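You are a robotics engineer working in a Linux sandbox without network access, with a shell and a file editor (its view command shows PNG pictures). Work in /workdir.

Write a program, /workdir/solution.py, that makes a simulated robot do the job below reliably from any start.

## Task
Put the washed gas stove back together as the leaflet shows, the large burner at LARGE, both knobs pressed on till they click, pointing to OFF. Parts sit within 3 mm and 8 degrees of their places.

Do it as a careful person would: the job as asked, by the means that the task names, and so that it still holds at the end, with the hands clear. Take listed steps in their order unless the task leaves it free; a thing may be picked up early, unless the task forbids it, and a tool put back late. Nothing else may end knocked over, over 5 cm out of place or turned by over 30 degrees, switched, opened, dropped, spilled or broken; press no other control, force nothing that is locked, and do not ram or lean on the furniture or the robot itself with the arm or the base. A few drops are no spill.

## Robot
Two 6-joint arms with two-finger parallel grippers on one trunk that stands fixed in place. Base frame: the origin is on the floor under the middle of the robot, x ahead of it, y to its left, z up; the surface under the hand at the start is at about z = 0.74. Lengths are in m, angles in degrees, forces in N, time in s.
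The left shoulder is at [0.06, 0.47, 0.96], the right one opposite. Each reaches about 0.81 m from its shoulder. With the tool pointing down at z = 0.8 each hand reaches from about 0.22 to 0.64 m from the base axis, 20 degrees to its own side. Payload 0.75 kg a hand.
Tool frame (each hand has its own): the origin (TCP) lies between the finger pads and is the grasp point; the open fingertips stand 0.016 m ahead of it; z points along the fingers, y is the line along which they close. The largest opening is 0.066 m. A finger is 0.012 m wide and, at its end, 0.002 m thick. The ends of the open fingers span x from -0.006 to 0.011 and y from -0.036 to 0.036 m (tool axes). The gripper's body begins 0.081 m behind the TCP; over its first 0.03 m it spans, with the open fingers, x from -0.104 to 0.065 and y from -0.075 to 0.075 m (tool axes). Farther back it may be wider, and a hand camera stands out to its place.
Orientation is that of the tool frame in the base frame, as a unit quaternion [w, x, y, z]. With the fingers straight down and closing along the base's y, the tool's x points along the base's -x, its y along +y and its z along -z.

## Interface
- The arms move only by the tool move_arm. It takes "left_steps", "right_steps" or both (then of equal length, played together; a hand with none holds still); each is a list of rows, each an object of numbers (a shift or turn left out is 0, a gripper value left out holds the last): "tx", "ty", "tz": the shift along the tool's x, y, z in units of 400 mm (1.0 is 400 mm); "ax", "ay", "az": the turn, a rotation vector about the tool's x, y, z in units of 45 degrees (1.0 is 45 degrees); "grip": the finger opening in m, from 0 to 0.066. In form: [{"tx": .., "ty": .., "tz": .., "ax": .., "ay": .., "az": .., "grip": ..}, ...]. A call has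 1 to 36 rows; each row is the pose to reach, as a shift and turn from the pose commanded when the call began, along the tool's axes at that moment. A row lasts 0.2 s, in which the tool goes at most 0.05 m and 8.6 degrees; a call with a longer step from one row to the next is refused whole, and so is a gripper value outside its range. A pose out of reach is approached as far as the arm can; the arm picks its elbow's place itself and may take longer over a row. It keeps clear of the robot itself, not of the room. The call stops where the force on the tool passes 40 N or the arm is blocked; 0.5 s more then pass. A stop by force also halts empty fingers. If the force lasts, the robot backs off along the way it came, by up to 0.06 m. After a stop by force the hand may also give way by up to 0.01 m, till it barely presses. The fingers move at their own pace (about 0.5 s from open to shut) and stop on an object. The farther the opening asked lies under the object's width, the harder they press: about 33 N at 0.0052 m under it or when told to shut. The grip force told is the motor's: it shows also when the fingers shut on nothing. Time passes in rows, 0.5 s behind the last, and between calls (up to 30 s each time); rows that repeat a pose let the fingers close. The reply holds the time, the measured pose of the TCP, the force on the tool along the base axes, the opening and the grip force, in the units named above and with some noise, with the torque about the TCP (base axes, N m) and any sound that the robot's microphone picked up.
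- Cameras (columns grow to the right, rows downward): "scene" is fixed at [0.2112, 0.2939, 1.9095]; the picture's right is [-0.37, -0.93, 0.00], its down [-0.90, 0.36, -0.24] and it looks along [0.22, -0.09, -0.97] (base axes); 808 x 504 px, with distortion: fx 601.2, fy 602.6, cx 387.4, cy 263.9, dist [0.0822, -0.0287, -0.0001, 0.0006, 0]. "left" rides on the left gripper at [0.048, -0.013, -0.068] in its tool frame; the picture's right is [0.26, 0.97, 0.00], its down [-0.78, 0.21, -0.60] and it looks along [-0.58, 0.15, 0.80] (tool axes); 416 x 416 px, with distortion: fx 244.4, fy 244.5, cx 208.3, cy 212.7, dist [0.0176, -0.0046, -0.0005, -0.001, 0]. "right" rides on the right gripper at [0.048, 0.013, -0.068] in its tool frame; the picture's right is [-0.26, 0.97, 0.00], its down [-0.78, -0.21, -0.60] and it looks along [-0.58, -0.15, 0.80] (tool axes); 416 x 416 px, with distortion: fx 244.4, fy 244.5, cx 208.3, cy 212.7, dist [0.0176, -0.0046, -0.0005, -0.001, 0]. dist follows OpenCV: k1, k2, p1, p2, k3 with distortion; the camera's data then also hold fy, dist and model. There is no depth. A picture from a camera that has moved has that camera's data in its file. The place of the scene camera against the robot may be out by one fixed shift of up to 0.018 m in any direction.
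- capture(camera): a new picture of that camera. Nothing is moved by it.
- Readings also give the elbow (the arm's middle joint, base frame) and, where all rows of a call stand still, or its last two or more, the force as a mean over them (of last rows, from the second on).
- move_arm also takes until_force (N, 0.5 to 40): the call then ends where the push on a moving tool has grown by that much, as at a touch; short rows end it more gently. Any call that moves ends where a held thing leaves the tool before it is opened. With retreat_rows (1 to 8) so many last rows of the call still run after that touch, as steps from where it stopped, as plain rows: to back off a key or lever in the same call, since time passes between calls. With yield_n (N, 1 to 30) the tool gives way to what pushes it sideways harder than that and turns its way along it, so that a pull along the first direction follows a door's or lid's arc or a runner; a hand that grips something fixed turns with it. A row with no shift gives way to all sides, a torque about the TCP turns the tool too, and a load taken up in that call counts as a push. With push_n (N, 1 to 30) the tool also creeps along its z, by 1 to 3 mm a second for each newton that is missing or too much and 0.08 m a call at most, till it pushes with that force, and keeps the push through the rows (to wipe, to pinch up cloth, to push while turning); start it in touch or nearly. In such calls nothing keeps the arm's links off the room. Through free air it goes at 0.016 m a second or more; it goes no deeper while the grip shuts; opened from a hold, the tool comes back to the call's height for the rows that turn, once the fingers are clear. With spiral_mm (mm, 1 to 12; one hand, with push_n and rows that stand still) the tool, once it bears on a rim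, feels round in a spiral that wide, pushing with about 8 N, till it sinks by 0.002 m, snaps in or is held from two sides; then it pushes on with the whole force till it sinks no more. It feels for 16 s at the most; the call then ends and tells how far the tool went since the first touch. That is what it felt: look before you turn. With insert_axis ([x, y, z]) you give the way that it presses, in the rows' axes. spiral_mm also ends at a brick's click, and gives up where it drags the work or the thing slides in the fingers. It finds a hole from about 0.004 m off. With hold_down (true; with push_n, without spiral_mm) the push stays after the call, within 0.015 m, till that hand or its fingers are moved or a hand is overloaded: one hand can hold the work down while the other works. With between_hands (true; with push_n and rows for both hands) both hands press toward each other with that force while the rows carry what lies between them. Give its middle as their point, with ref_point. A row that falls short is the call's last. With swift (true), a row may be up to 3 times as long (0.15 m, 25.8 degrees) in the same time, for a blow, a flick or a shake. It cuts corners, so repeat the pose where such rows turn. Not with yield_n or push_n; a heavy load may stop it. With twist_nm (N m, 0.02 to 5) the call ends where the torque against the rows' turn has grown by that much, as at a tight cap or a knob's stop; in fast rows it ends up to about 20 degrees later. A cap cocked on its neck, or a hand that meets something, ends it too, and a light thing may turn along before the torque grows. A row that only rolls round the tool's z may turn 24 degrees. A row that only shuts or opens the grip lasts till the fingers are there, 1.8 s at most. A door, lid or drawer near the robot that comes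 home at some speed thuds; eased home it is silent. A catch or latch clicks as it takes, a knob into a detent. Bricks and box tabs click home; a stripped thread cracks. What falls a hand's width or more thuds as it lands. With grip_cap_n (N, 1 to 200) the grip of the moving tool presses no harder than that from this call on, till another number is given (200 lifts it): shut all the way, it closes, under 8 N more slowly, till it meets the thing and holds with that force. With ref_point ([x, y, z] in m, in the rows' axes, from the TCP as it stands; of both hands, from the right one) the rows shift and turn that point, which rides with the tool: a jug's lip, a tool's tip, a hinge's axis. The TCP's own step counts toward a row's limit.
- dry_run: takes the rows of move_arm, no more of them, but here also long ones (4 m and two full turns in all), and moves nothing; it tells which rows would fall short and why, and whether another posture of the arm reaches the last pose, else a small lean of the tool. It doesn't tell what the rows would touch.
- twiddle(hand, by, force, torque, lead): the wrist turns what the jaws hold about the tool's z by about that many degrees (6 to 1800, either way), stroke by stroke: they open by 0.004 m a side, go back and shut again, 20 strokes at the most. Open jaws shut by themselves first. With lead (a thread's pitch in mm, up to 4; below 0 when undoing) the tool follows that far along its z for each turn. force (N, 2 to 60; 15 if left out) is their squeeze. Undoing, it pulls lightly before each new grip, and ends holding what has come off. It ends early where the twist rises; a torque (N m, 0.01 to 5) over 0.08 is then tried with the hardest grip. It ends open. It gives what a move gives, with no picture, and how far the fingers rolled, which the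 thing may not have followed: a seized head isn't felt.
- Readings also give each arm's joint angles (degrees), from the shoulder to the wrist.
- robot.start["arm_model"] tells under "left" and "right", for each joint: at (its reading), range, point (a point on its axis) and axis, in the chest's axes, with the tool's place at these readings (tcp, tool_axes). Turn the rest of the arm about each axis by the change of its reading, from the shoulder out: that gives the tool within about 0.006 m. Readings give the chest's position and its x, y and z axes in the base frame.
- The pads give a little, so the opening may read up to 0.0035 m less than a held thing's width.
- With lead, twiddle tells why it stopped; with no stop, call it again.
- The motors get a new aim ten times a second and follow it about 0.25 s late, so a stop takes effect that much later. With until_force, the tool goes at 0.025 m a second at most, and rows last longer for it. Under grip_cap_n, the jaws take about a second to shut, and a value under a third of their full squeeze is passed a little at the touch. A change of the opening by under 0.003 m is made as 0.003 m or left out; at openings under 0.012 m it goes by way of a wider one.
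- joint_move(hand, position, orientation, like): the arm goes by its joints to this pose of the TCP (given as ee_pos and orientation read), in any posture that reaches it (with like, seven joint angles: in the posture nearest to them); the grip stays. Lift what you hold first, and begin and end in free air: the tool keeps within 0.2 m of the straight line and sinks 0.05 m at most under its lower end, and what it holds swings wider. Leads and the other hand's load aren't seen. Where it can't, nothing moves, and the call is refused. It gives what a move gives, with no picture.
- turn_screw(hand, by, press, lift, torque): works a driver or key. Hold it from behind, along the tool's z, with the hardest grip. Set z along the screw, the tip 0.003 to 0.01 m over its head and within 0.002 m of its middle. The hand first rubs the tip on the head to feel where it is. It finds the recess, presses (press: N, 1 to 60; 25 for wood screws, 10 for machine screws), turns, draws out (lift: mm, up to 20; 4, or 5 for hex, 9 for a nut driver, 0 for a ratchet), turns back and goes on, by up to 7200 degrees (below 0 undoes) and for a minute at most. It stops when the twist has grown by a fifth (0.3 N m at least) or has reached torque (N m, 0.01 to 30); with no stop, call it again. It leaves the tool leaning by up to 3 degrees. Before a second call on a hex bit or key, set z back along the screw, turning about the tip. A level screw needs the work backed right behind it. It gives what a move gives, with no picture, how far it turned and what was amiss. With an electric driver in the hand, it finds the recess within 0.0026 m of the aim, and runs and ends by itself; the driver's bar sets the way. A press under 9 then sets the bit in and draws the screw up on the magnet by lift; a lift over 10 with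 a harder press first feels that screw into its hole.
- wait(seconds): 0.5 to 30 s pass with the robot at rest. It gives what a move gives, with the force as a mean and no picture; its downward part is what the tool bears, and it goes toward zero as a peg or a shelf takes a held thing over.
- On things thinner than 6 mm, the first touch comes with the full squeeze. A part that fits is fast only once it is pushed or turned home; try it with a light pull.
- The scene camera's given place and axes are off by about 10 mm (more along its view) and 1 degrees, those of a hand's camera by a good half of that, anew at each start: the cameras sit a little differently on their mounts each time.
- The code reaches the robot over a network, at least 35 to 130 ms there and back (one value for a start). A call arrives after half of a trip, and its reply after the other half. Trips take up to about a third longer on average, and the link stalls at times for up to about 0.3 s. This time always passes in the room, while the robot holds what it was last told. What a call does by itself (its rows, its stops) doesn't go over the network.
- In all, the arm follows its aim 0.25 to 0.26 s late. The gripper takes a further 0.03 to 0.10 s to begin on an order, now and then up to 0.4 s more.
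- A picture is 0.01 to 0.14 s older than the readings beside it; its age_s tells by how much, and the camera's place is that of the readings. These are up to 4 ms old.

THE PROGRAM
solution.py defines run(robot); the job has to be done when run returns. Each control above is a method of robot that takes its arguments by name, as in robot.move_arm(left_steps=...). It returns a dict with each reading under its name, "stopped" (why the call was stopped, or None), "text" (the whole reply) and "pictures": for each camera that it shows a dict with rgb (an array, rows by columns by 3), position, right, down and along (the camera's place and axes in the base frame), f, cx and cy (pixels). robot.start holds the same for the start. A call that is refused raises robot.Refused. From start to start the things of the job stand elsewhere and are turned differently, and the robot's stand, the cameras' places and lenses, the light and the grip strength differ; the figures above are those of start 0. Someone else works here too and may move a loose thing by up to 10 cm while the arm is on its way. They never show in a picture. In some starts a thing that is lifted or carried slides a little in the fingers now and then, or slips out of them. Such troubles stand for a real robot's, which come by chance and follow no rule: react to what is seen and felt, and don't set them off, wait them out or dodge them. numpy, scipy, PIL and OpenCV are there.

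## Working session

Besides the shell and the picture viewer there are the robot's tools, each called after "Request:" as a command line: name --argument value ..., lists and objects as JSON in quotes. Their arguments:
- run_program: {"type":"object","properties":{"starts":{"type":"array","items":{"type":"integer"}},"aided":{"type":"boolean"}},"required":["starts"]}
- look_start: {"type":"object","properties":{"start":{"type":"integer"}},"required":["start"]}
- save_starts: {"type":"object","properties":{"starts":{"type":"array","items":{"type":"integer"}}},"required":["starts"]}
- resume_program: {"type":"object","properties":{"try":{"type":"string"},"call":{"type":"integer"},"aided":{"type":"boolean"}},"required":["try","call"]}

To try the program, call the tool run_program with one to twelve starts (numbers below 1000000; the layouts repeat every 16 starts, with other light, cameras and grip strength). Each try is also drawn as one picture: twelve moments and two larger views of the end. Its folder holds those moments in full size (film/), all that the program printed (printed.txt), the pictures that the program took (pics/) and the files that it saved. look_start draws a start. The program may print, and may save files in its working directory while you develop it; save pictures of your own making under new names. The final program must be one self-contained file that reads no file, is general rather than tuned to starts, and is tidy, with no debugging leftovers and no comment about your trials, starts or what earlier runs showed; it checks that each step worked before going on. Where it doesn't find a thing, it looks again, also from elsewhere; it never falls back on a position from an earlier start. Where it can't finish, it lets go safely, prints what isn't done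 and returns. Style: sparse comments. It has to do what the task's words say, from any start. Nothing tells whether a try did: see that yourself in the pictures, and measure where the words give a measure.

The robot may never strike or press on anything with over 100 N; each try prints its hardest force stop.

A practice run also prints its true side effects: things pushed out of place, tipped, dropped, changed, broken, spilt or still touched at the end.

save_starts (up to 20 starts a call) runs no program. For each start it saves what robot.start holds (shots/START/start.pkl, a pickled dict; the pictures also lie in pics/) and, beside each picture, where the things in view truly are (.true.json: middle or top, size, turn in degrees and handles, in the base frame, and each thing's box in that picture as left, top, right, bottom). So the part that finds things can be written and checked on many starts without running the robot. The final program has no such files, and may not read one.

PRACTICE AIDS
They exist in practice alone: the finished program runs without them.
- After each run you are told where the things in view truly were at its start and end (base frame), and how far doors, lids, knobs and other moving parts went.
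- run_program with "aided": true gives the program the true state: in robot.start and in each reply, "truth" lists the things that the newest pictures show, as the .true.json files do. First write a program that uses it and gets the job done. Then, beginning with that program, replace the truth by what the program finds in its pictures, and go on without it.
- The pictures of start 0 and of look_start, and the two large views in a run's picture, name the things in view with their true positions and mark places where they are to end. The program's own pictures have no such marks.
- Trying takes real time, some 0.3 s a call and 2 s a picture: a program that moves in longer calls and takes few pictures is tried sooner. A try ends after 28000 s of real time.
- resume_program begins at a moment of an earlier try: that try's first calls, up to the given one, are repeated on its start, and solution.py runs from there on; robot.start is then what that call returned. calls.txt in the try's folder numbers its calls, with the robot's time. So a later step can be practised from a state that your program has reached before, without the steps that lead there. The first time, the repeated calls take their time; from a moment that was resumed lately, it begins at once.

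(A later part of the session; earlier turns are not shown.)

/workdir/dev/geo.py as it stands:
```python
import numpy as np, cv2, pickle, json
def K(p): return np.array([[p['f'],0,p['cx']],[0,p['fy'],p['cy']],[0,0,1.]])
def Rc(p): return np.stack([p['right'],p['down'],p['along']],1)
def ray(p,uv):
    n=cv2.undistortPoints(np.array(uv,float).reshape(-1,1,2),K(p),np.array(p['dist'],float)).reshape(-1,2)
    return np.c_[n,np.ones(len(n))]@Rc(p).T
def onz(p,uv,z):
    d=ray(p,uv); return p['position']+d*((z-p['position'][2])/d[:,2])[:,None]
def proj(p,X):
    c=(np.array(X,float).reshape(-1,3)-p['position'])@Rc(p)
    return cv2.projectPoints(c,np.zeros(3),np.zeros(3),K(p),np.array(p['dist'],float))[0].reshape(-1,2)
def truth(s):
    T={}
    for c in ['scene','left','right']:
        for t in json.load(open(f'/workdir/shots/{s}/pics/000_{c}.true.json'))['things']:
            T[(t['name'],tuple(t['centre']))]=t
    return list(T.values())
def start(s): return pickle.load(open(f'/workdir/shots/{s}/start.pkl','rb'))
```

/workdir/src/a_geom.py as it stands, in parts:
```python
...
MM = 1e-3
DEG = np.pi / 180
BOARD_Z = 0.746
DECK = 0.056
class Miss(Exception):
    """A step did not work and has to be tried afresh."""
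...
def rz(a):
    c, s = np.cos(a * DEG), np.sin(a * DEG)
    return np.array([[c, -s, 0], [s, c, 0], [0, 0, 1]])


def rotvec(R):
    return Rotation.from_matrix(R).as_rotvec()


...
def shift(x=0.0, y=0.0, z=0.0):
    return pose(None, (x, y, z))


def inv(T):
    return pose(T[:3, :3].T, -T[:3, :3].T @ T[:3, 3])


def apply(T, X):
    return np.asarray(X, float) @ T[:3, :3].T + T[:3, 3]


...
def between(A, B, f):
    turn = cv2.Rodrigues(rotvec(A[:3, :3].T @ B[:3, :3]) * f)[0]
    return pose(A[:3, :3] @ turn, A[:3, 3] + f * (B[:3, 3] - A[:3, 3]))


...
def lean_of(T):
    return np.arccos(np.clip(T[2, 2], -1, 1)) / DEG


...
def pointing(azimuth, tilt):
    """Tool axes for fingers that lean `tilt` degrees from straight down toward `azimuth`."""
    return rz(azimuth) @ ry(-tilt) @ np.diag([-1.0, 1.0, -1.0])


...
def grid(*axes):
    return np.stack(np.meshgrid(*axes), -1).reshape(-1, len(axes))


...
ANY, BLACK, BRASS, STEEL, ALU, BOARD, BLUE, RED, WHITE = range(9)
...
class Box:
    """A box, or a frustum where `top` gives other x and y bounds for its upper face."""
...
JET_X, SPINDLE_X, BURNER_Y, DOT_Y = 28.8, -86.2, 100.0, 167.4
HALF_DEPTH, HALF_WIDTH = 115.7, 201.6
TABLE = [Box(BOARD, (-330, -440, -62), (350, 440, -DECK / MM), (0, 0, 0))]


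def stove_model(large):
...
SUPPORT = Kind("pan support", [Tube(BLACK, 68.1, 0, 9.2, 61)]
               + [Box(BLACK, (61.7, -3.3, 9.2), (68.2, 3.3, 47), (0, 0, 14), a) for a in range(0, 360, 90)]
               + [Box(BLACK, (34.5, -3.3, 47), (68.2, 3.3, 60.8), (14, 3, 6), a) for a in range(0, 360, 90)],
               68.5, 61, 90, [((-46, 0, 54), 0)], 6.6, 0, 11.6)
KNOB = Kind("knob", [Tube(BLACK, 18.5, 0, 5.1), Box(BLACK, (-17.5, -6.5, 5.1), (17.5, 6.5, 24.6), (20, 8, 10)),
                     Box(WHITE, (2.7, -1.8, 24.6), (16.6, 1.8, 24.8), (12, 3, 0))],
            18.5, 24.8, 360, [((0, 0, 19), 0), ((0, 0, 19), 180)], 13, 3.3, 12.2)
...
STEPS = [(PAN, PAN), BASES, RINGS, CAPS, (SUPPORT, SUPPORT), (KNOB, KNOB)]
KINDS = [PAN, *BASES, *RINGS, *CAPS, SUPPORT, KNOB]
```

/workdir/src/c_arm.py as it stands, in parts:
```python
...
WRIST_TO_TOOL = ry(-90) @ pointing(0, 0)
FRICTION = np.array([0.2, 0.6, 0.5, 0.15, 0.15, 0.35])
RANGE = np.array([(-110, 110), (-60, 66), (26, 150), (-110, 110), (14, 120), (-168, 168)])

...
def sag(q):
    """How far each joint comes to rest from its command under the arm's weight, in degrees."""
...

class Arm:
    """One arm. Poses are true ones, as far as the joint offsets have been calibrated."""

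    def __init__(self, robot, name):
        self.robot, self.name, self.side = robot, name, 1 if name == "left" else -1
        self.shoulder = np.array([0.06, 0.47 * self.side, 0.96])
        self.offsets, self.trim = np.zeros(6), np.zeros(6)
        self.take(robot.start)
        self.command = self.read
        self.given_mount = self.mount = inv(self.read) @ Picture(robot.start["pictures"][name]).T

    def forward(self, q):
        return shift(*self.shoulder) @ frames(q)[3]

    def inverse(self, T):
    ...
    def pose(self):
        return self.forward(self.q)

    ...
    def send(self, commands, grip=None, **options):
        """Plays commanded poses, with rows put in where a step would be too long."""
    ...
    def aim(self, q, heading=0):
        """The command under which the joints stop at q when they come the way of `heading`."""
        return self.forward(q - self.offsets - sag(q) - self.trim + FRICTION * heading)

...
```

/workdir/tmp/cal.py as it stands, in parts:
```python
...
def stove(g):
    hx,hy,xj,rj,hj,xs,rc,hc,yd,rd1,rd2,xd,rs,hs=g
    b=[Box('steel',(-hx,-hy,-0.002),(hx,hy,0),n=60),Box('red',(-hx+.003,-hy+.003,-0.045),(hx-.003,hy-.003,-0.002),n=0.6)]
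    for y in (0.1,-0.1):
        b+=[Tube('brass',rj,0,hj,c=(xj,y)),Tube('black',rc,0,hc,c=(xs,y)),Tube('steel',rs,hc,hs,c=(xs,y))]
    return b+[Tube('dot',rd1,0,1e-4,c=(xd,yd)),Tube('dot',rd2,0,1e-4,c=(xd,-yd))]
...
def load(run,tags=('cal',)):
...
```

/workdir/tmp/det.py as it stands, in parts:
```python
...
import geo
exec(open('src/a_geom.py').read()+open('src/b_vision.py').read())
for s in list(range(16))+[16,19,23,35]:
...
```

```bash
cd /workdir && cat > tmp/an1.py <<'EOF'
import pickle,numpy as np,sys
np.set_printoptions(suppress=True,linewidth=170,precision=2)
L=pickle.load(open(sys.argv[1]+'/log.pkl','rb')); D=L[-1][2]
n=len(D)//2
for half in (D[:n],D[n:]):
  for mode in sorted({d[0] for d in D}):
    E=[d for d in half if d[0]==mode]
    e=np.array([d[3]-d[2] for d in E]); s=np.array([d[4] for d in E]); p=np.array([d[7] for d in E])*1e3
    out=[]
    for j in (0,1,2,4):
        A=np.c_[np.ones(len(E)),s[:,j]]; x=np.linalg.lstsq(A,e[:,j],rcond=None)[0]; out.append(f"q{j}: b{x[0]:.2f} s{x[1]:.2f} r{(A@x-e[:,j]).std():.2f}")
    print(mode,' | '.join(out),p.mean(0),p.std(0))
if len(sys.argv)>2:
  for d in D[18:36]: print((d[2]-d[1])[[0,1,2,4]],(d[3]-d[1])[[0,1,2,4]],d[7]*1e3)
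EOF
python3 tmp/an1.py runs/008_start7 1; ls runs/008_start7/pics
```

```text
0 q0: b0.03 s-0.12 r0.09 | q1: b0.08 s-0.21 r0.15 | q2: b0.28 s0.01 r0.29 | q4: b-0.08 s-0.04 r0.27 [-0.27  1.09 -2.2 ] [1.2  1.34 2.39]
1 q0: b-0.01 s-0.12 r0.06 | q1: b0.03 s-0.29 r0.25 | q2: b0.44 s0.05 r0.46 | q4: b-0.14 s0.19 r0.36 [-0.49  1.07 -3.12] [1.16 0.98 3.79]
2 q0: b-0.00 s-0.11 r0.07 | q1: b-0.46 s-0.69 r0.85 | q2: b1.58 s-0.74 r2.20 | q4: b-0.87 s-0.32 r1.20 [-0.68  1.23 -4.57] [0.98 1.36 4.14]
3 q0: b-0.01 s-0.11 r0.07 | q1: b-0.42 s-0.45 r0.68 | q2: b1.44 s-0.43 r1.43 | q4: b-0.63 s-0.20 r0.71 [-1.09  0.76 -3.26] [1.11 1.23 5.17]
0 q0: b0.03 s-0.12 r0.08 | q1: b-0.10 s-0.09 r0.09 | q2: b0.31 s0.04 r0.18 | q4: b0.09 s0.09 r0.24 [-1.48  1.   -0.69] [1.06 1.29 1.28]
1 q0: b0.02 s-0.12 r0.07 | q1: b0.02 s-0.10 r0.11 | q2: b0.14 s0.04 r0.18 | q4: b-0.02 s-0.04 r0.22 [-0.38  0.87 -0.75] [1.14 1.2  1.37]
2 q0: b-0.02 s-0.12 r0.07 | q1: b0.08 s-0.13 r0.13 | q2: b0.10 s0.01 r0.19 | q4: b0.08 s0.04 r0.21 [-0.74  0.31 -1.04] [0.63 1.23 1.4 ]
3 q0: b0.02 s-0.11 r0.06 | q1: b0.05 s-0.12 r0.13 | q2: b0.12 s0.09 r0.18 | q4: b0.04 s0.11 r0.22 [-0.53  0.99 -1.15] [0.72 1.16 1.57]
[-0.12 -0.6   3.25 -2.65] [ 0.   -0.21  3.56 -2.94] [ 0.39  1.9  -6.18]
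[-0.06  0.53 -0.86  0.33] [-0.07  0.33 -0.65  0.1 ] [0.54 0.42 1.29]
[-0.3   0.09 -1.01  0.92] [-0.13  0.16 -1.22  1.38] [ 0.34  1.58 -0.25]
[-0.   -0.22  0.48 -0.26] [ 0.   -0.13  0.75 -0.52] [-0.3   0.21 -2.49]
[ 0.5   0.31 -0.9   0.6 ] [ 0.38  0.13 -0.68  0.97] [-2.19 -0.11 -0.07]
[-0.15  0.34 -3.76  3.41] [-0.02  0.33 -3.91  3.48] [1.47 1.44 1.07]
[ 0.03  1.32 -1.11 -0.21] [-0.01  1.14 -0.8  -0.48] [-0.44 -0.5   0.45]
[-0.16 -0.33  0.42 -0.09] [-0.02 -0.02  1.1  -0.52] [-0.55  1.72 -7.73]
[ 0.41 -1.05  1.94 -0.88] [ 0.27 -0.85  2.76 -1.66] [-1.77 -0.81 -6.76]
[-0.08 -0.05  0.36 -0.3 ] [ 0.04  0.09  1.35 -1.17] [-0.16  2.06 -7.09]
[-0.07 -1.19  2.   -0.82] [-0.04 -0.62  1.8  -0.31] [-1.16  1.19 -6.05]
[ -0.2    4.08 -14.23  10.15] [ -0.05   3.46 -13.55  10.27] [-0.64  2.16  2.46]
[ 0.27 -1.1   4.62 -3.52] [ 0.05 -0.93  5.37 -3.54] [-3.62 -0.3  -7.01]
[-0.03 -0.39  0.51 -0.12] [ 0.01  0.09  0.83 -0.29] [-0.69  1.23 -7.54]
[-0.09  0.59 -0.5  -0.09] [-0.05  0.41  0.26 -0.74] [ 0.38  1.28 -2.05]
[-0.05 -0.69  1.1  -0.42] [ 0.01 -0.15  1.57 -0.81] [-0.87  1.15 -8.79]
[-0.24  0.37 -1.14  0.77] [-0.01  0.33 -1.09  0.97] [ 0.85  2.4  -0.19]
[ -0.31   3.83 -13.91  10.08] [ -0.14   2.88 -12.23   9.38] [-0.4   2.17  0.84]
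000_left.json
000_left.png
000_right.json
000_right.png
000_scene.json
000_scene.png
004_scene.json
004_scene.png
```

```bash
cd /workdir && python3 - <<'EOF'
s=open('src/c_arm.py').read()
s=s.replace("""FRICTION = np.array([0.2, 0.6, 0.5, 0.15, 0.15, 0.35])
""","")
s=s.replace("""class Arm:
    \"\"\"One arm.""","""def hand_points(side, opening):
    \"\"\"Points on the outside of a hand, in its tool frame: fingers first.\"\"\"
    w = opening / MM / 2
    fingers = [(x, s * (w + 2 + 19.6 * f), 16 - 46 * f) for s in (1, -1) for f in (0, 0.25, 0.5, 0.8, 1.2, 1.7)
               for x in (-2.2 - 16 * f, 7.8 + 9.4 * f)]
    camera = grid((46, 64), (-15 * side - 9, -15 * side + 9), (-86, -70))
    body = grid((-28, 28), (-75, -38, 0, 38, 75), (-81, -111))
    back = np.vstack([grid((-104,), (-21, 21), (-96, -125)), grid((-35, 35), (-35, 35), (-150, -200, -235))])
    return np.vstack([fingers, camera, body, back]) * MM


class Arm:
    \"\"\"One arm.""")
s=s.replace("""        self.offsets, self.trim = np.zeros(6), np.zeros(6)
""","""        self.offsets, self.held, self.hold = np.zeros(6), None, None
        # For each joint: (droop beyond sag(), friction) in degrees, and their covariance.
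        self.give = np.c_[np.zeros(6), [0.25, 0.65, 0.5, 0.15, 0.15, 0.35]]
        self.doubt = np.tile(np.diag([0.02, 0.02]), (6, 1, 1))
""")
s=s.replace("sag(q) - self.trim + FRICTION * heading)","sag(q) - self.give[:, 0] + self.give[:, 1] * heading)")
s+='''
    def learn(self, q, heading):
        """Kalman update of droop and friction from where the joints stopped short of q."""
        error = self.q - q
        for j in np.flatnonzero((np.abs(heading) == 1) & (np.abs(error) < 1.5)):
            h, P = np.array([1, -heading[j]]), self.doubt[j] + np.diag([(j > 0) * 0.002, 0.0002])
            gain = P @ h / (h @ P @ h + (0.08, 0.15, 0.22, 0.2, 0.25, 0.25)[j] ** 2)
            self.give[j] += gain * error[j]
            self.doubt[j] = P - np.outer(gain, h @ P)

    def follow(self, path, grip=None, touching=False):
        """Runs through joint angles, each joint led by its friction, and relaxes at the end."""
        rows, last, heading = [], self.q, np.zeros(6)
        for q in path:
            heading = np.clip((q - last) * len(path) / 0.03, -1, 1)
            rows.append(self.aim(q, heading))
            last = q
        if not self.send(rows + [rows[-1]] * 2 + [self.aim(last)], grip):
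            raise Miss("the %s arm was stopped" % self.name)
        if not touching:
            self.learn(last, heading)

    def line(self, A, B, step):
        n = int(max(np.linalg.norm((B - A)[:3, 3]) / step, np.linalg.norm(rotvec(A[:3, :3].T @ B[:3, :3])) / DEG / 4)) + 1
        return [self.inverse(between(A, B, (k + 1) / n)) for k in range(n)]

    def points(self):
        """The outside of the hand and of what it holds."""
        points = hand_points(self.side, 0.066)
        if self.held:
            kind = self.held.kind
            a = np.arange(0, 2 * np.pi, np.pi / 6)
            points = np.vstack([points, apply(self.hold, np.c_[np.cos(a), np.sin(a), 0 * a] * kind.radius)])
        return points

    def raised(self, T, floor):
        return shift(z=max(0.0, floor - apply(T, self.points())[:, 2].min())) @ T

    def travel(self, T, floor, grip=None):
        """Rises, crosses to T with everything above the height `floor`, and sinks to T."""
        start, points = self.pose, self.points()
        A, B = self.raised(start, floor), self.raised(T, floor)
        path = self.line(start, A, 0.012) if A[2, 3] > start[2, 3] + 2 * MM else []
        qa, qb = self.inverse(A), self.inverse(B)
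        n = int(max(np.abs(qb - qa).max() / 4.5, np.linalg.norm((B - A)[:3, 3]) / 0.022)) + 2
        for f in np.arange(1, n + 1) / n:
            q = qa + (qb - qa) * f * f * (3 - 2 * f)
            X = apply(self.forward(q), points)
            lowest = X[X[:, 2].argmin()]
            q[1] -= max(0.0, floor - lowest[2]) / np.linalg.norm((lowest - self.shoulder)[:2]) / DEG
            path.append(q)
        self.follow(path + (self.line(B, T, 0.012) if B[2, 3] > T[2, 3] + 0.1 * MM else []), grip)

    def joints_for(self, T, point, within):
        """Joint angles that bring `point` of the tool to its place in T and stir as few joints as may be."""
        now, q, goal = self.q, self.inverse(T), apply(T, point)
        for j in (3, 5):
            if abs(q[j] - now[j]) < 1.2:
                q[j] = now[j]
        for _ in range(4):
            here = apply(self.forward(q), point)
            J = np.stack([apply(self.forward(q + 0.01 * e), point) - here for e in np.eye(6)[:3]], 1) * 100
            q[:3] += np.clip(np.linalg.solve(J.T @ J + 1e-9 * np.eye(3), J.T @ (goal - here)), -2, 2)
        if abs(q[0] - now[0]) * DEG * np.linalg.norm((goal - self.shoulder)[:2]) < 0.7 * within:
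            q[0] = now[0]
        stay = np.r_[q[0], now[1], now[2], q[3], now[4], q[5]]
        off = apply(self.forward(stay), point) - goal
        pitch = (q - now)[[1, 2, 4]].sum()
        return stay if np.hypot(*off[:2]) < within and abs(off[2]) < 2 * within and abs(pitch) < 1 else q

    def steer(self, T, point, within=0.8 * MM, tries=4, touching=False):
        """Goes a short way, and again until the readings put `point` within reach of its place."""
        if self.slack(T) < -8:
            raise Miss("the %s arm cannot reach there" % self.name)
        for _ in range(tries):
            start, q = self.q, self.joints_for(T, point, within)
            if np.allclose(q, start):
                return
            path = self.line(self.pose, self.forward(q), 0.006)
            for k, row in enumerate(path):
                row[[0, 3, 5]] = (start + (q - start) * (k + 1) / len(path))[[0, 3, 5]]
            self.follow(path, touching=touching)

    def grip(self, opening):
        if not self.send([self.command] * 3, opening):
            raise Miss("the %s hand was stopped" % self.name)
'''
open('src/c_arm.py','w').write(s)
s=open('src/a_geom.py').read()
s=s.replace("""TABLE = [Box(BOARD, (-330, -440, -62), (350, 440, -DECK / MM), (0, 0, 0))]
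""","""LEAFLET_X = 135.0
TABLE = [Box(BOARD, (-298, -438, -62), (362, 438, -DECK / MM), (0, 0, 0)),
         Box(ANY, (LEAFLET_X, -205, -56), (LEAFLET_X + 2, 205, 210), (0, 0, 0), top=(345, -205, 347, 205))]
""")
open('src/a_geom.py','w').write(s)
EOF
cat > src/d_plan.py <<'EOF'
# ---------------------------------------------------------------- the bench and the ways across it

PAD = np.array([2.5, 0, 11]) * MM
TILTS = (18, 24, 30, 35, 40, 45, 50)


class Part:
    def __init__(self, kind, T):
        self.kind, self.T = kind, T


def grip_pose(grip, tilt):
    """The tool in the frame of the part that it holds."""
    point, azimuth = grip
    R = pointing(azimuth, tilt)
    return pose(R, point - R @ PAD)


class Bench:
    """Where the stove, the loose parts and the parts fitted on each side are."""

    def __init__(self, stove, large):
        self.stove, self.large, self.body = stove, large, stove_model(large)
        self.loose, self.fitted = [], {1: [], -1: []}

    def parts(self, skip=()):
        return [p for p in self.loose + self.fitted[1] + self.fitted[-1] if p not in skip]

    def scenery(self, view, skip=()):
        things = [(self.body, self.stove), (TABLE, self.stove)] + [(p.kind.body, p.T) for p in self.parts(skip)]
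        return [(body, view @ T) for body, T in things]

    def seat(self, kind, side):
        x = SPINDLE_X if kind is KNOB else JET_X
        return self.stove @ pose(rz(45 if kind is SUPPORT else 0), (x * MM, side * BURNER_Y * MM, kind.seat))

    def ceiling(self, skip=()):
        """A height at which a hand clears everything on the bench."""
        return max([self.stove[2, 3] + 0.017] + [p.T[2, 3] + p.kind.height for p in self.parts(skip)]) + 0.022

    def room(self, X, skip=(), deck=True):
        """How near the points X come to anything but the board."""
        S = apply(inv(self.stove), X) / MM
        gaps = [np.maximum(X[:, 0] - 0.19, X[:, 2] - 0.84),
                np.maximum(0.78 * (LEAFLET_X - S[:, 0]) + 0.62 * (S[:, 2] + DECK / MM), np.abs(S[:, 1]) - 215) * MM]
        if deck:
            gaps.append((np.abs(S) - [HALF_DEPTH + 8, HALF_WIDTH, 0] + np.minimum(S, 0) * [0, 0, 2]).max(1) * MM)
        for x, radius in ((JET_X, 14), (SPINDLE_X, 11)):
            gaps.append(np.maximum(np.hypot(S[:, 0] - x, np.abs(S[:, 1]) - BURNER_Y) - radius, S[:, 2] - 17) * MM)
        for p in self.parts(skip):
            d = X - p.T[:3, 3]
            gaps.append(np.maximum(np.hypot(d[:, 0], d[:, 1]) - p.kind.radius, d[:, 2] - p.kind.height))
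        return min(g.min() for g in gaps)

    def stance(self, arm, kind, T, grip, skip):
        """The best of the equal ways to hold a part at T by `grip`: (cost, turn about its axis)."""
        points, best = hand_points(arm.side, kind.opening), (np.inf, 0)
        on_deck = T[2, 3] > self.stove[2, 3] - 0.01
        skip = list(skip) + [p for p in self.parts() if np.linalg.norm((p.T - T)[:2, 3]) < 0.012]
        lift = shift(z=max(0.03, self.ceiling(skip) - T[2, 3]))
        for turn in np.arange(0, 360, kind.period or 10):
            tool = T @ pose(rz(turn)) @ grip
            slack = arm.slack(tool)
            if slack > 0:
                slack = min(slack, arm.slack(lift @ tool))
            if slack > 0:
                room = self.room(apply(tool, points[24:] if on_deck and kind is KNOB else points), skip, not on_deck)
                if room > 3 * MM:
                    q = arm.inverse(tool)
                    cost = 12 / (slack + 3) + 0.01 / min(room, 0.03) + (q[3] / 90) ** 2 + (q[5] / 200) ** 2
                    best = min(best, (cost, turn))
        return best

    def plan(self, arms, part, start, goal, tilts=TILTS):
        """The best way to take a part from start to goal in one grip: (cost, arm, grip, turn at the start)."""
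        best = np.inf, None, None, 0
        for arm in arms:
            for tilt in tilts:
                for grip in (grip_pose(g, tilt) for g in part.kind.grips):
                    cost = self.stance(arm, part.kind, goal, grip, [part])[0] + ((tilt - 20) / 25) ** 2
                    if cost < best[0]:
                        more, turn = self.stance(arm, part.kind, start, grip, [part])
                        if cost + more < best[0]:
                            best = cost + more, arm, grip, turn
        return best
EOF
cat > tmp/pl.py <<'EOF'
import sys,time,glob; sys.path.insert(0,'dev')
import geo
exec(''.join(open(f).read() for f in sorted(glob.glob('src/*.py'))))
def world(s):
    TR={}
    for ss in [x for x in list(range(16))+[16,19,23,35] if x%16==s]:
        for t in geo.truth(ss): TR[(t['name'],tuple(t['centre']))]=t
    TR=list(TR.values())
    st=[t for t in TR if 'gas stove' in t['name']][0]; R=rz(st['yaw']+90); TS=pose(R,np.array(st['centre'])*[1,1,0]+[0,0,.802]+R@[-0.007,0,0])
    b=Bench(TS,1)
    for t in TR:
        for k in KINDS:
            if k.name in t['name']: b.loose.append(Part(k,pose(rz(t['yaw']+{KNOB:90,SUPPORT:45}.get(k,0)),[*t['centre'][:2],BOARD_Z])))
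    return b
if __name__=='__main__':
  class Rb: start=geo.start(0)
  arms=[Arm(Rb,'left'),Arm(Rb,'right')]
  for s in range(16):
    b=world(s); out=[]; t0=time.time()
    for kinds in STEPS:
        for side,k in ((1,kinds[0]),(-1,kinds[1])):
            C=[p for p in b.loose if p.kind is k]; G=b.seat(k,side)
            if not C: out.append('  ?   '); b.fitted[side].append(Part(k,G)); continue
            p=max(C,key=lambda p:p.T[1,3]*side)
            c,a,g,turn=b.plan(arms,p,p.T,G)
            out.append(f"{a.name[0]}{180-lean_of(g):.0f}:{c:.1f}" if a else ' --'+''.join(x.name[0] for x in arms if b.plan([x],p,p.T,p.T,(0,20,35))[1]).ljust(2)+'  ')
            b.loose.remove(p); p.T=G; b.fitted[side].append(p)
    print(f'{s:2d}',b.stove[:2,3].round(2),' '.join(out),f'{time.time()-t0:.0f}s')
EOF
python3 tmp/pl.py
```

```text
 0 [0.59 0.17] l18:1.9 l40:5.6 l35:3.1 l35:3.3 l18:1.9 l30:3.2 l18:2.2 l35:3.0 l18:1.5 r45:4.2 l18:2.1 l18:1.9 1s
 1 [0.57 0.19] l18:1.9 l35:3.0 l18:1.9 l30:2.7 l18:2.2 l30:3.0 l18:2.2 l24:2.7 l18:1.6  --r    l18:2.4  --l    1s
 2 [0.58 0.15] l18:1.9  --r    l24:2.1 l35:3.2 l18:2.1 l35:3.4 l24:2.5 l35:3.1 l18:1.7  --r    l18:2.0 l18:2.7 1s
 3 [0.66 0.15] l24:2.4  --r    l45:5.4  --lr   l30:2.6  --lr   l30:2.6  --lr   l24:1.9  --r    l18:3.4 l35:3.7 1s
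 4 [0.59 0.02] l24:2.4 r30:2.8 l24:2.5 r35:3.0 l24:2.5 r30:3.1 l30:2.6 r30:3.4 l18:1.7 r24:2.0 l18:6.1 r18:2.0 1s
 5 [0.55 0.13] l18:1.9 r40:3.8  --r    l30:3.5 l18:2.3 l30:3.2 l18:2.2 l30:2.9 l18:1.5 r30:2.5 l18:2.3 r35:3.7 1s
 6 [0.59 0.15] l18:2.0  --r    l24:1.9 l35:4.0 l18:2.1 l35:3.5 l18:2.2 l35:3.3 l18:1.6 r40:5.9 l18:1.9  --lr   1s
 7 [0.55 0.16] l18:1.9 l45:5.2 l18:1.8 l30:3.0 l18:2.1 l24:2.7 l18:2.5 l30:2.7 l18:1.5 r40:3.1 l18:2.0 l18:4.9 1s
 8 [0.56 0.13] l18:2.0 r45:4.3 l18:2.1 l30:3.0 l18:2.1 l30:3.0 l18:2.2 l30:3.0 l18:1.6 r35:2.6 l18:3.2 l18:2.0 1s
 9 [0.56 0.03] l18:2.2 r24:2.4 l30:2.5  --l    l18:2.1 r24:3.6 l24:2.4 r24:2.8 l18:1.6 r24:1.7 l18:3.0 r18:3.0 1s
10 [0.65 0.18] l18:2.2  --r    l30:2.4 l45:4.8 l24:2.4 l45:4.7 l24:2.4 l45:4.8 l24:1.9  --     l18:2.7 l24:2.5 1s
11 [0.54 0.2 ] l18:1.9 l35:3.3 l18:2.0 l24:2.8 l18:2.2 l24:2.4 l18:3.1 l24:2.5 l18:1.6 r45:3.9  --l    l18:2.8 1s
12 [0.59 0.23] l18:1.9 l40:4.6 l18:1.8 l24:3.4 l18:2.0 l24:2.8 l18:2.3 l24:2.2 l18:1.7  --r    l18:2.2 l18:2.4 1s
13 [0.61 0.19] l18:2.0  --r    l24:1.9 l35:4.2 l18:2.0  --r    l18:2.4 l40:3.5 l18:1.6  --     l18:2.9 l18:2.6 1s
14 [0.59 0.09] l18:2.1 r40:4.1 l30:2.8 r45:4.8 l18:2.4 r45:4.7 l24:2.3 r45:4.5 l18:1.6 r35:2.5 l18:1.9 r30:2.8 1s
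15 [0.58 0.23] l18:1.8 l30:2.9 l18:1.8 l24:3.5 l18:2.5 l24:2.4 l18:2.0 l24:2.3 l18:1.6  --     l18:2.1 l18:2.2 1s
```

```bash
cd /workdir && python3 - <<'EOF'
s=open('src/d_plan.py').read()
s=s[:s.index("    def stance(")]
s=s.replace("TILTS = (18, 24, 30, 35, 40, 45, 50)","TILTS = (0, 10, 18, 24, 30, 35, 40, 45, 50, 54)")
s+='''    def stance(self, arm, part, T, grip):
        """The best of the equal ways to hold a part at T by `grip`: (cost, turn about its axis)."""
        kind = part.kind
        points, best = hand_points(arm.side, kind.opening), (np.inf, 0)
        skip = [part] + [p for p in self.parts() if np.linalg.norm((p.T - T)[:2, 3]) < 0.012]
        on_deck = T[2, 3] > self.stove[2, 3] - 0.01
        if on_deck:
            points = points[24:]
        lift = shift(z=max(0.03, self.ceiling([part]) - T[2, 3]))
        for turn in np.arange(0, 360, kind.period or 10):
            tool = T @ pose(rz(turn)) @ grip
            slack = arm.slack(tool)
            if slack > 0:
                slack = min(slack, arm.slack(lift @ tool))
            if slack > 0:
                room = self.room(apply(tool, points), skip, not on_deck)
                if room > 3 * MM:
                    q = arm.inverse(tool)
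                    cost = 12 / (slack + 3) + 0.01 / min(room, 0.03) + (q[3] / 90) ** 2 + (q[5] / 200) ** 2
                    best = min(best, (cost, turn))
        return best

    def holds(self, arms, part, T, tilts):
        """All ways to hold a part at T, as (cost, arm, grip), best first."""
        found = []
        for arm in arms:
            for tilt in tilts:
                for grip in (grip_pose(g, tilt) for g in part.kind.grips):
                    found.append((self.stance(arm, part, T, grip)[0] + ((tilt - 18) / 25) ** 2, arm, grip))
        return sorted((h for h in found if h[0] < np.inf), key=lambda h: h[0])

    def extend(self, holds, part, T):
        """The best of some holds if the part is to be held at T as well."""
        best = np.inf, None, None
        for cost, arm, grip in holds:
            if cost < best[0]:
                best = min(best, (cost + self.stance(arm, part, T, grip)[0], arm, grip), key=lambda h: h[0])
        return best

    def free_spots(self, part):
        """Places on the board where a part can be put down, with their gap to the next thing."""
        r, spots = part.kind.radius, []
        step = max(0.02, 0.06 - r) if part.kind is not SUPPORT else 0.04
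        for x, y in grid(np.arange(-0.29 + r, 0.1, step), np.arange(-0.43 + r, 0.43 - r, step)):
            T = self.stove @ shift(x, y, -DECK)
            gap = self.room(T[None, :3, 3], [part]) - r
            if gap > 0.008 and x < -HALF_DEPTH * MM or gap > 0.04:
                spots.append((gap, T))
        return spots

    def plan(self, arms, part, goal):
        """The next leg on a part's way to its goal: (cost of the whole way, arm, grip, where it ends)."""
        last = self.holds(arms, part, goal, TILTS[2:])
        best = *self.extend(last, part, part.T), goal
        if best[0] > 6 and last:
            first = self.holds(arms, part, part.T, TILTS)[:6]
            for gap, spot in self.free_spots(part):
                for turn in np.arange(0, part.kind.period, 30) if part.kind.period else (0,):
                    T = spot @ pose(rz(turn))
                    cost = self.extend(last[:4], part, T)[0] + 0.015 / min(gap, 0.03)
                    if cost + 1 < best[0]:
                        more, arm, grip = self.extend(first, part, T)
                        best = min(best, (cost + more, arm, grip, T), key=lambda b: b[0])
        return best
'''
open('src/d_plan.py','w').write(s)
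s=open('tmp/pl.py').read()
a=s.index("            c,a,g,turn"); b=s.index("            b.loose.remove")
s=s[:a]+'''            txt=''
            for leg in range(3):
                c,a,g,T=b.plan(arms,p,G)
                if a is None: txt+='FAIL'; break
                txt+=f"{a.name[0]}{180-lean_of(g):.0f}:{c:.1f}"
                if T is G: break
                txt+=f"({p.T[0,3]:.2f},{p.T[1,3]:.2f}>{T[0,3]:.2f},{T[1,3]:.2f})"; p.T=T
            out.append(txt)
'''+s[b:]
open('tmp/pl.py','w').write(s)
EOF
python3 tmp/pl.py
```

```text
 0 [0.59 0.17] l18:1.8 l40:5.5 l35:3.1 l35:3.2 l18:1.7 l30:3.0 l18:2.1 l35:2.9 l18:1.5 r45:4.3 l18:2.1 l18:1.9 1s
 1 [0.57 0.19] l18:1.8 l35:3.0 l18:1.7 l24:2.5 l18:2.0 l30:2.8 l18:2.1 l24:2.5 l18:1.6 r24:4.3(0.65,-0.14>0.35,-0.09)l24:1.7 l18:2.4 l10:4.5(0.31,0.16>0.30,0.11)l18:2.0 5s
 2 [0.58 0.15] l18:1.8 r10:7.2(0.41,-0.22>0.41,-0.14)l40:4.1 l24:2.0 l35:3.1 l18:2.0 l35:3.3 l18:2.3 l35:3.0 l18:1.7 r18:4.3(0.64,-0.25>0.36,-0.13)l30:2.0 l18:2.0 l18:2.7 4s
 3 [0.66 0.15] l24:2.3 FAIL l45:5.4 FAIL l30:2.6 FAIL l30:2.6 l54:8.4 l24:1.9 r35:7.4(0.73,-0.22>0.44,-0.06)l45:3.9 l18:3.4 l35:3.8 3s
 4 [0.59 0.02] l24:2.3 r30:2.7 l24:2.4 r30:2.9 l24:2.4 r30:2.9 l24:2.5 r30:3.3 l18:1.7 r24:2.0 l10:4.7(0.42,0.15>0.32,0.14)l18:1.9 r18:2.0 5s
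 5 [0.55 0.13] l18:1.8 r40:3.8 r10:4.2(0.50,-0.18>0.32,-0.08)l24:1.8 l30:3.4 l18:2.1 l30:3.0 l18:2.1 l30:2.8 l18:1.5 r30:2.6 l18:2.3 r30:3.8 5s
 6 [0.59 0.15] l18:1.8 r10:6.2(0.38,-0.22>0.35,-0.16)l35:3.6 l24:1.8 l35:3.8 l18:2.0 l35:3.3 l18:2.1 l35:3.2 l18:1.6 r18:4.5(0.65,-0.16>0.36,-0.13)l30:2.0 l18:1.9 l18:4.9(0.43,0.02>0.49,0.48)l18:2.2 10s
 7 [0.55 0.16] l18:1.8 r45:5.2 l18:1.7 l30:2.9 l18:2.0 l24:2.5 l18:2.3 l30:2.6 l18:1.5 r40:3.2 l18:2.0 l18:4.9 1s
 8 [0.56 0.13] l18:1.9 r40:4.4 l18:2.0 l30:2.9 l18:2.0 l30:2.8 l18:2.1 l30:2.8 l18:1.6 r35:2.7 l18:3.1 l18:2.0 1s
 9 [0.56 0.03] l18:2.1 r24:2.3 l30:2.4 l10:4.9(0.39,0.19>0.33,0.12)r30:2.6 l18:2.0 r24:3.4 l24:2.3 r24:2.6 l18:1.6 r24:1.8 l18:2.9 r18:3.0 5s
10 [0.65 0.18] l18:2.1 r10:6.7(0.48,-0.14>0.44,-0.11)l40:4.6 l30:2.3 l45:4.8 l24:2.3 l45:4.6 l24:2.3 l45:4.7 l24:2.0 r45:9.0(0.72,-0.16>0.42,-0.14)l35:2.7 l18:2.7 l24:2.5 5s
11 [0.54 0.2 ] l18:1.8 l35:3.4 l18:1.9 l24:2.7 l18:2.1 l24:2.2 l18:2.9 l24:2.3 l18:1.5 r45:4.0 l0:6.1(0.28,0.41>0.56,0.54)l18:1.9 l18:2.8 4s
12 [0.59 0.23] l18:1.8 l40:4.6 l18:1.7 l24:3.2 l18:1.9 l24:2.6 l18:2.1 l24:2.1 l18:1.7 r18:4.0(0.63,-0.14>0.37,-0.01)l18:1.7 l18:2.2 l18:2.4 2s
13 [0.61 0.19] l18:1.9 FAIL l24:1.7 l35:4.1 l18:1.9 r18:5.5(0.50,-0.09>0.43,-0.03)l35:3.1 l18:2.2 l35:3.4 l18:1.6 r50:8.9(0.71,-0.12>0.40,-0.10)l30:2.1 l18:2.9 l18:2.6 9s
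14 [0.59 0.09] l18:2.0 r40:4.2 l30:2.7 r45:4.8 l18:2.2 r45:4.6 l24:2.2 r45:4.4 l18:1.6 r35:2.6 l18:1.9 r30:2.9 1s
15 [0.58 0.23] l18:1.7 l30:2.8 l18:1.6 l24:3.3 l18:2.4 l24:2.2 l18:1.9 l24:2.1 l18:1.6 r45:6.8(0.70,-0.10>0.35,-0.05)l18:1.6 l18:2.1 l18:2.2 2s
```

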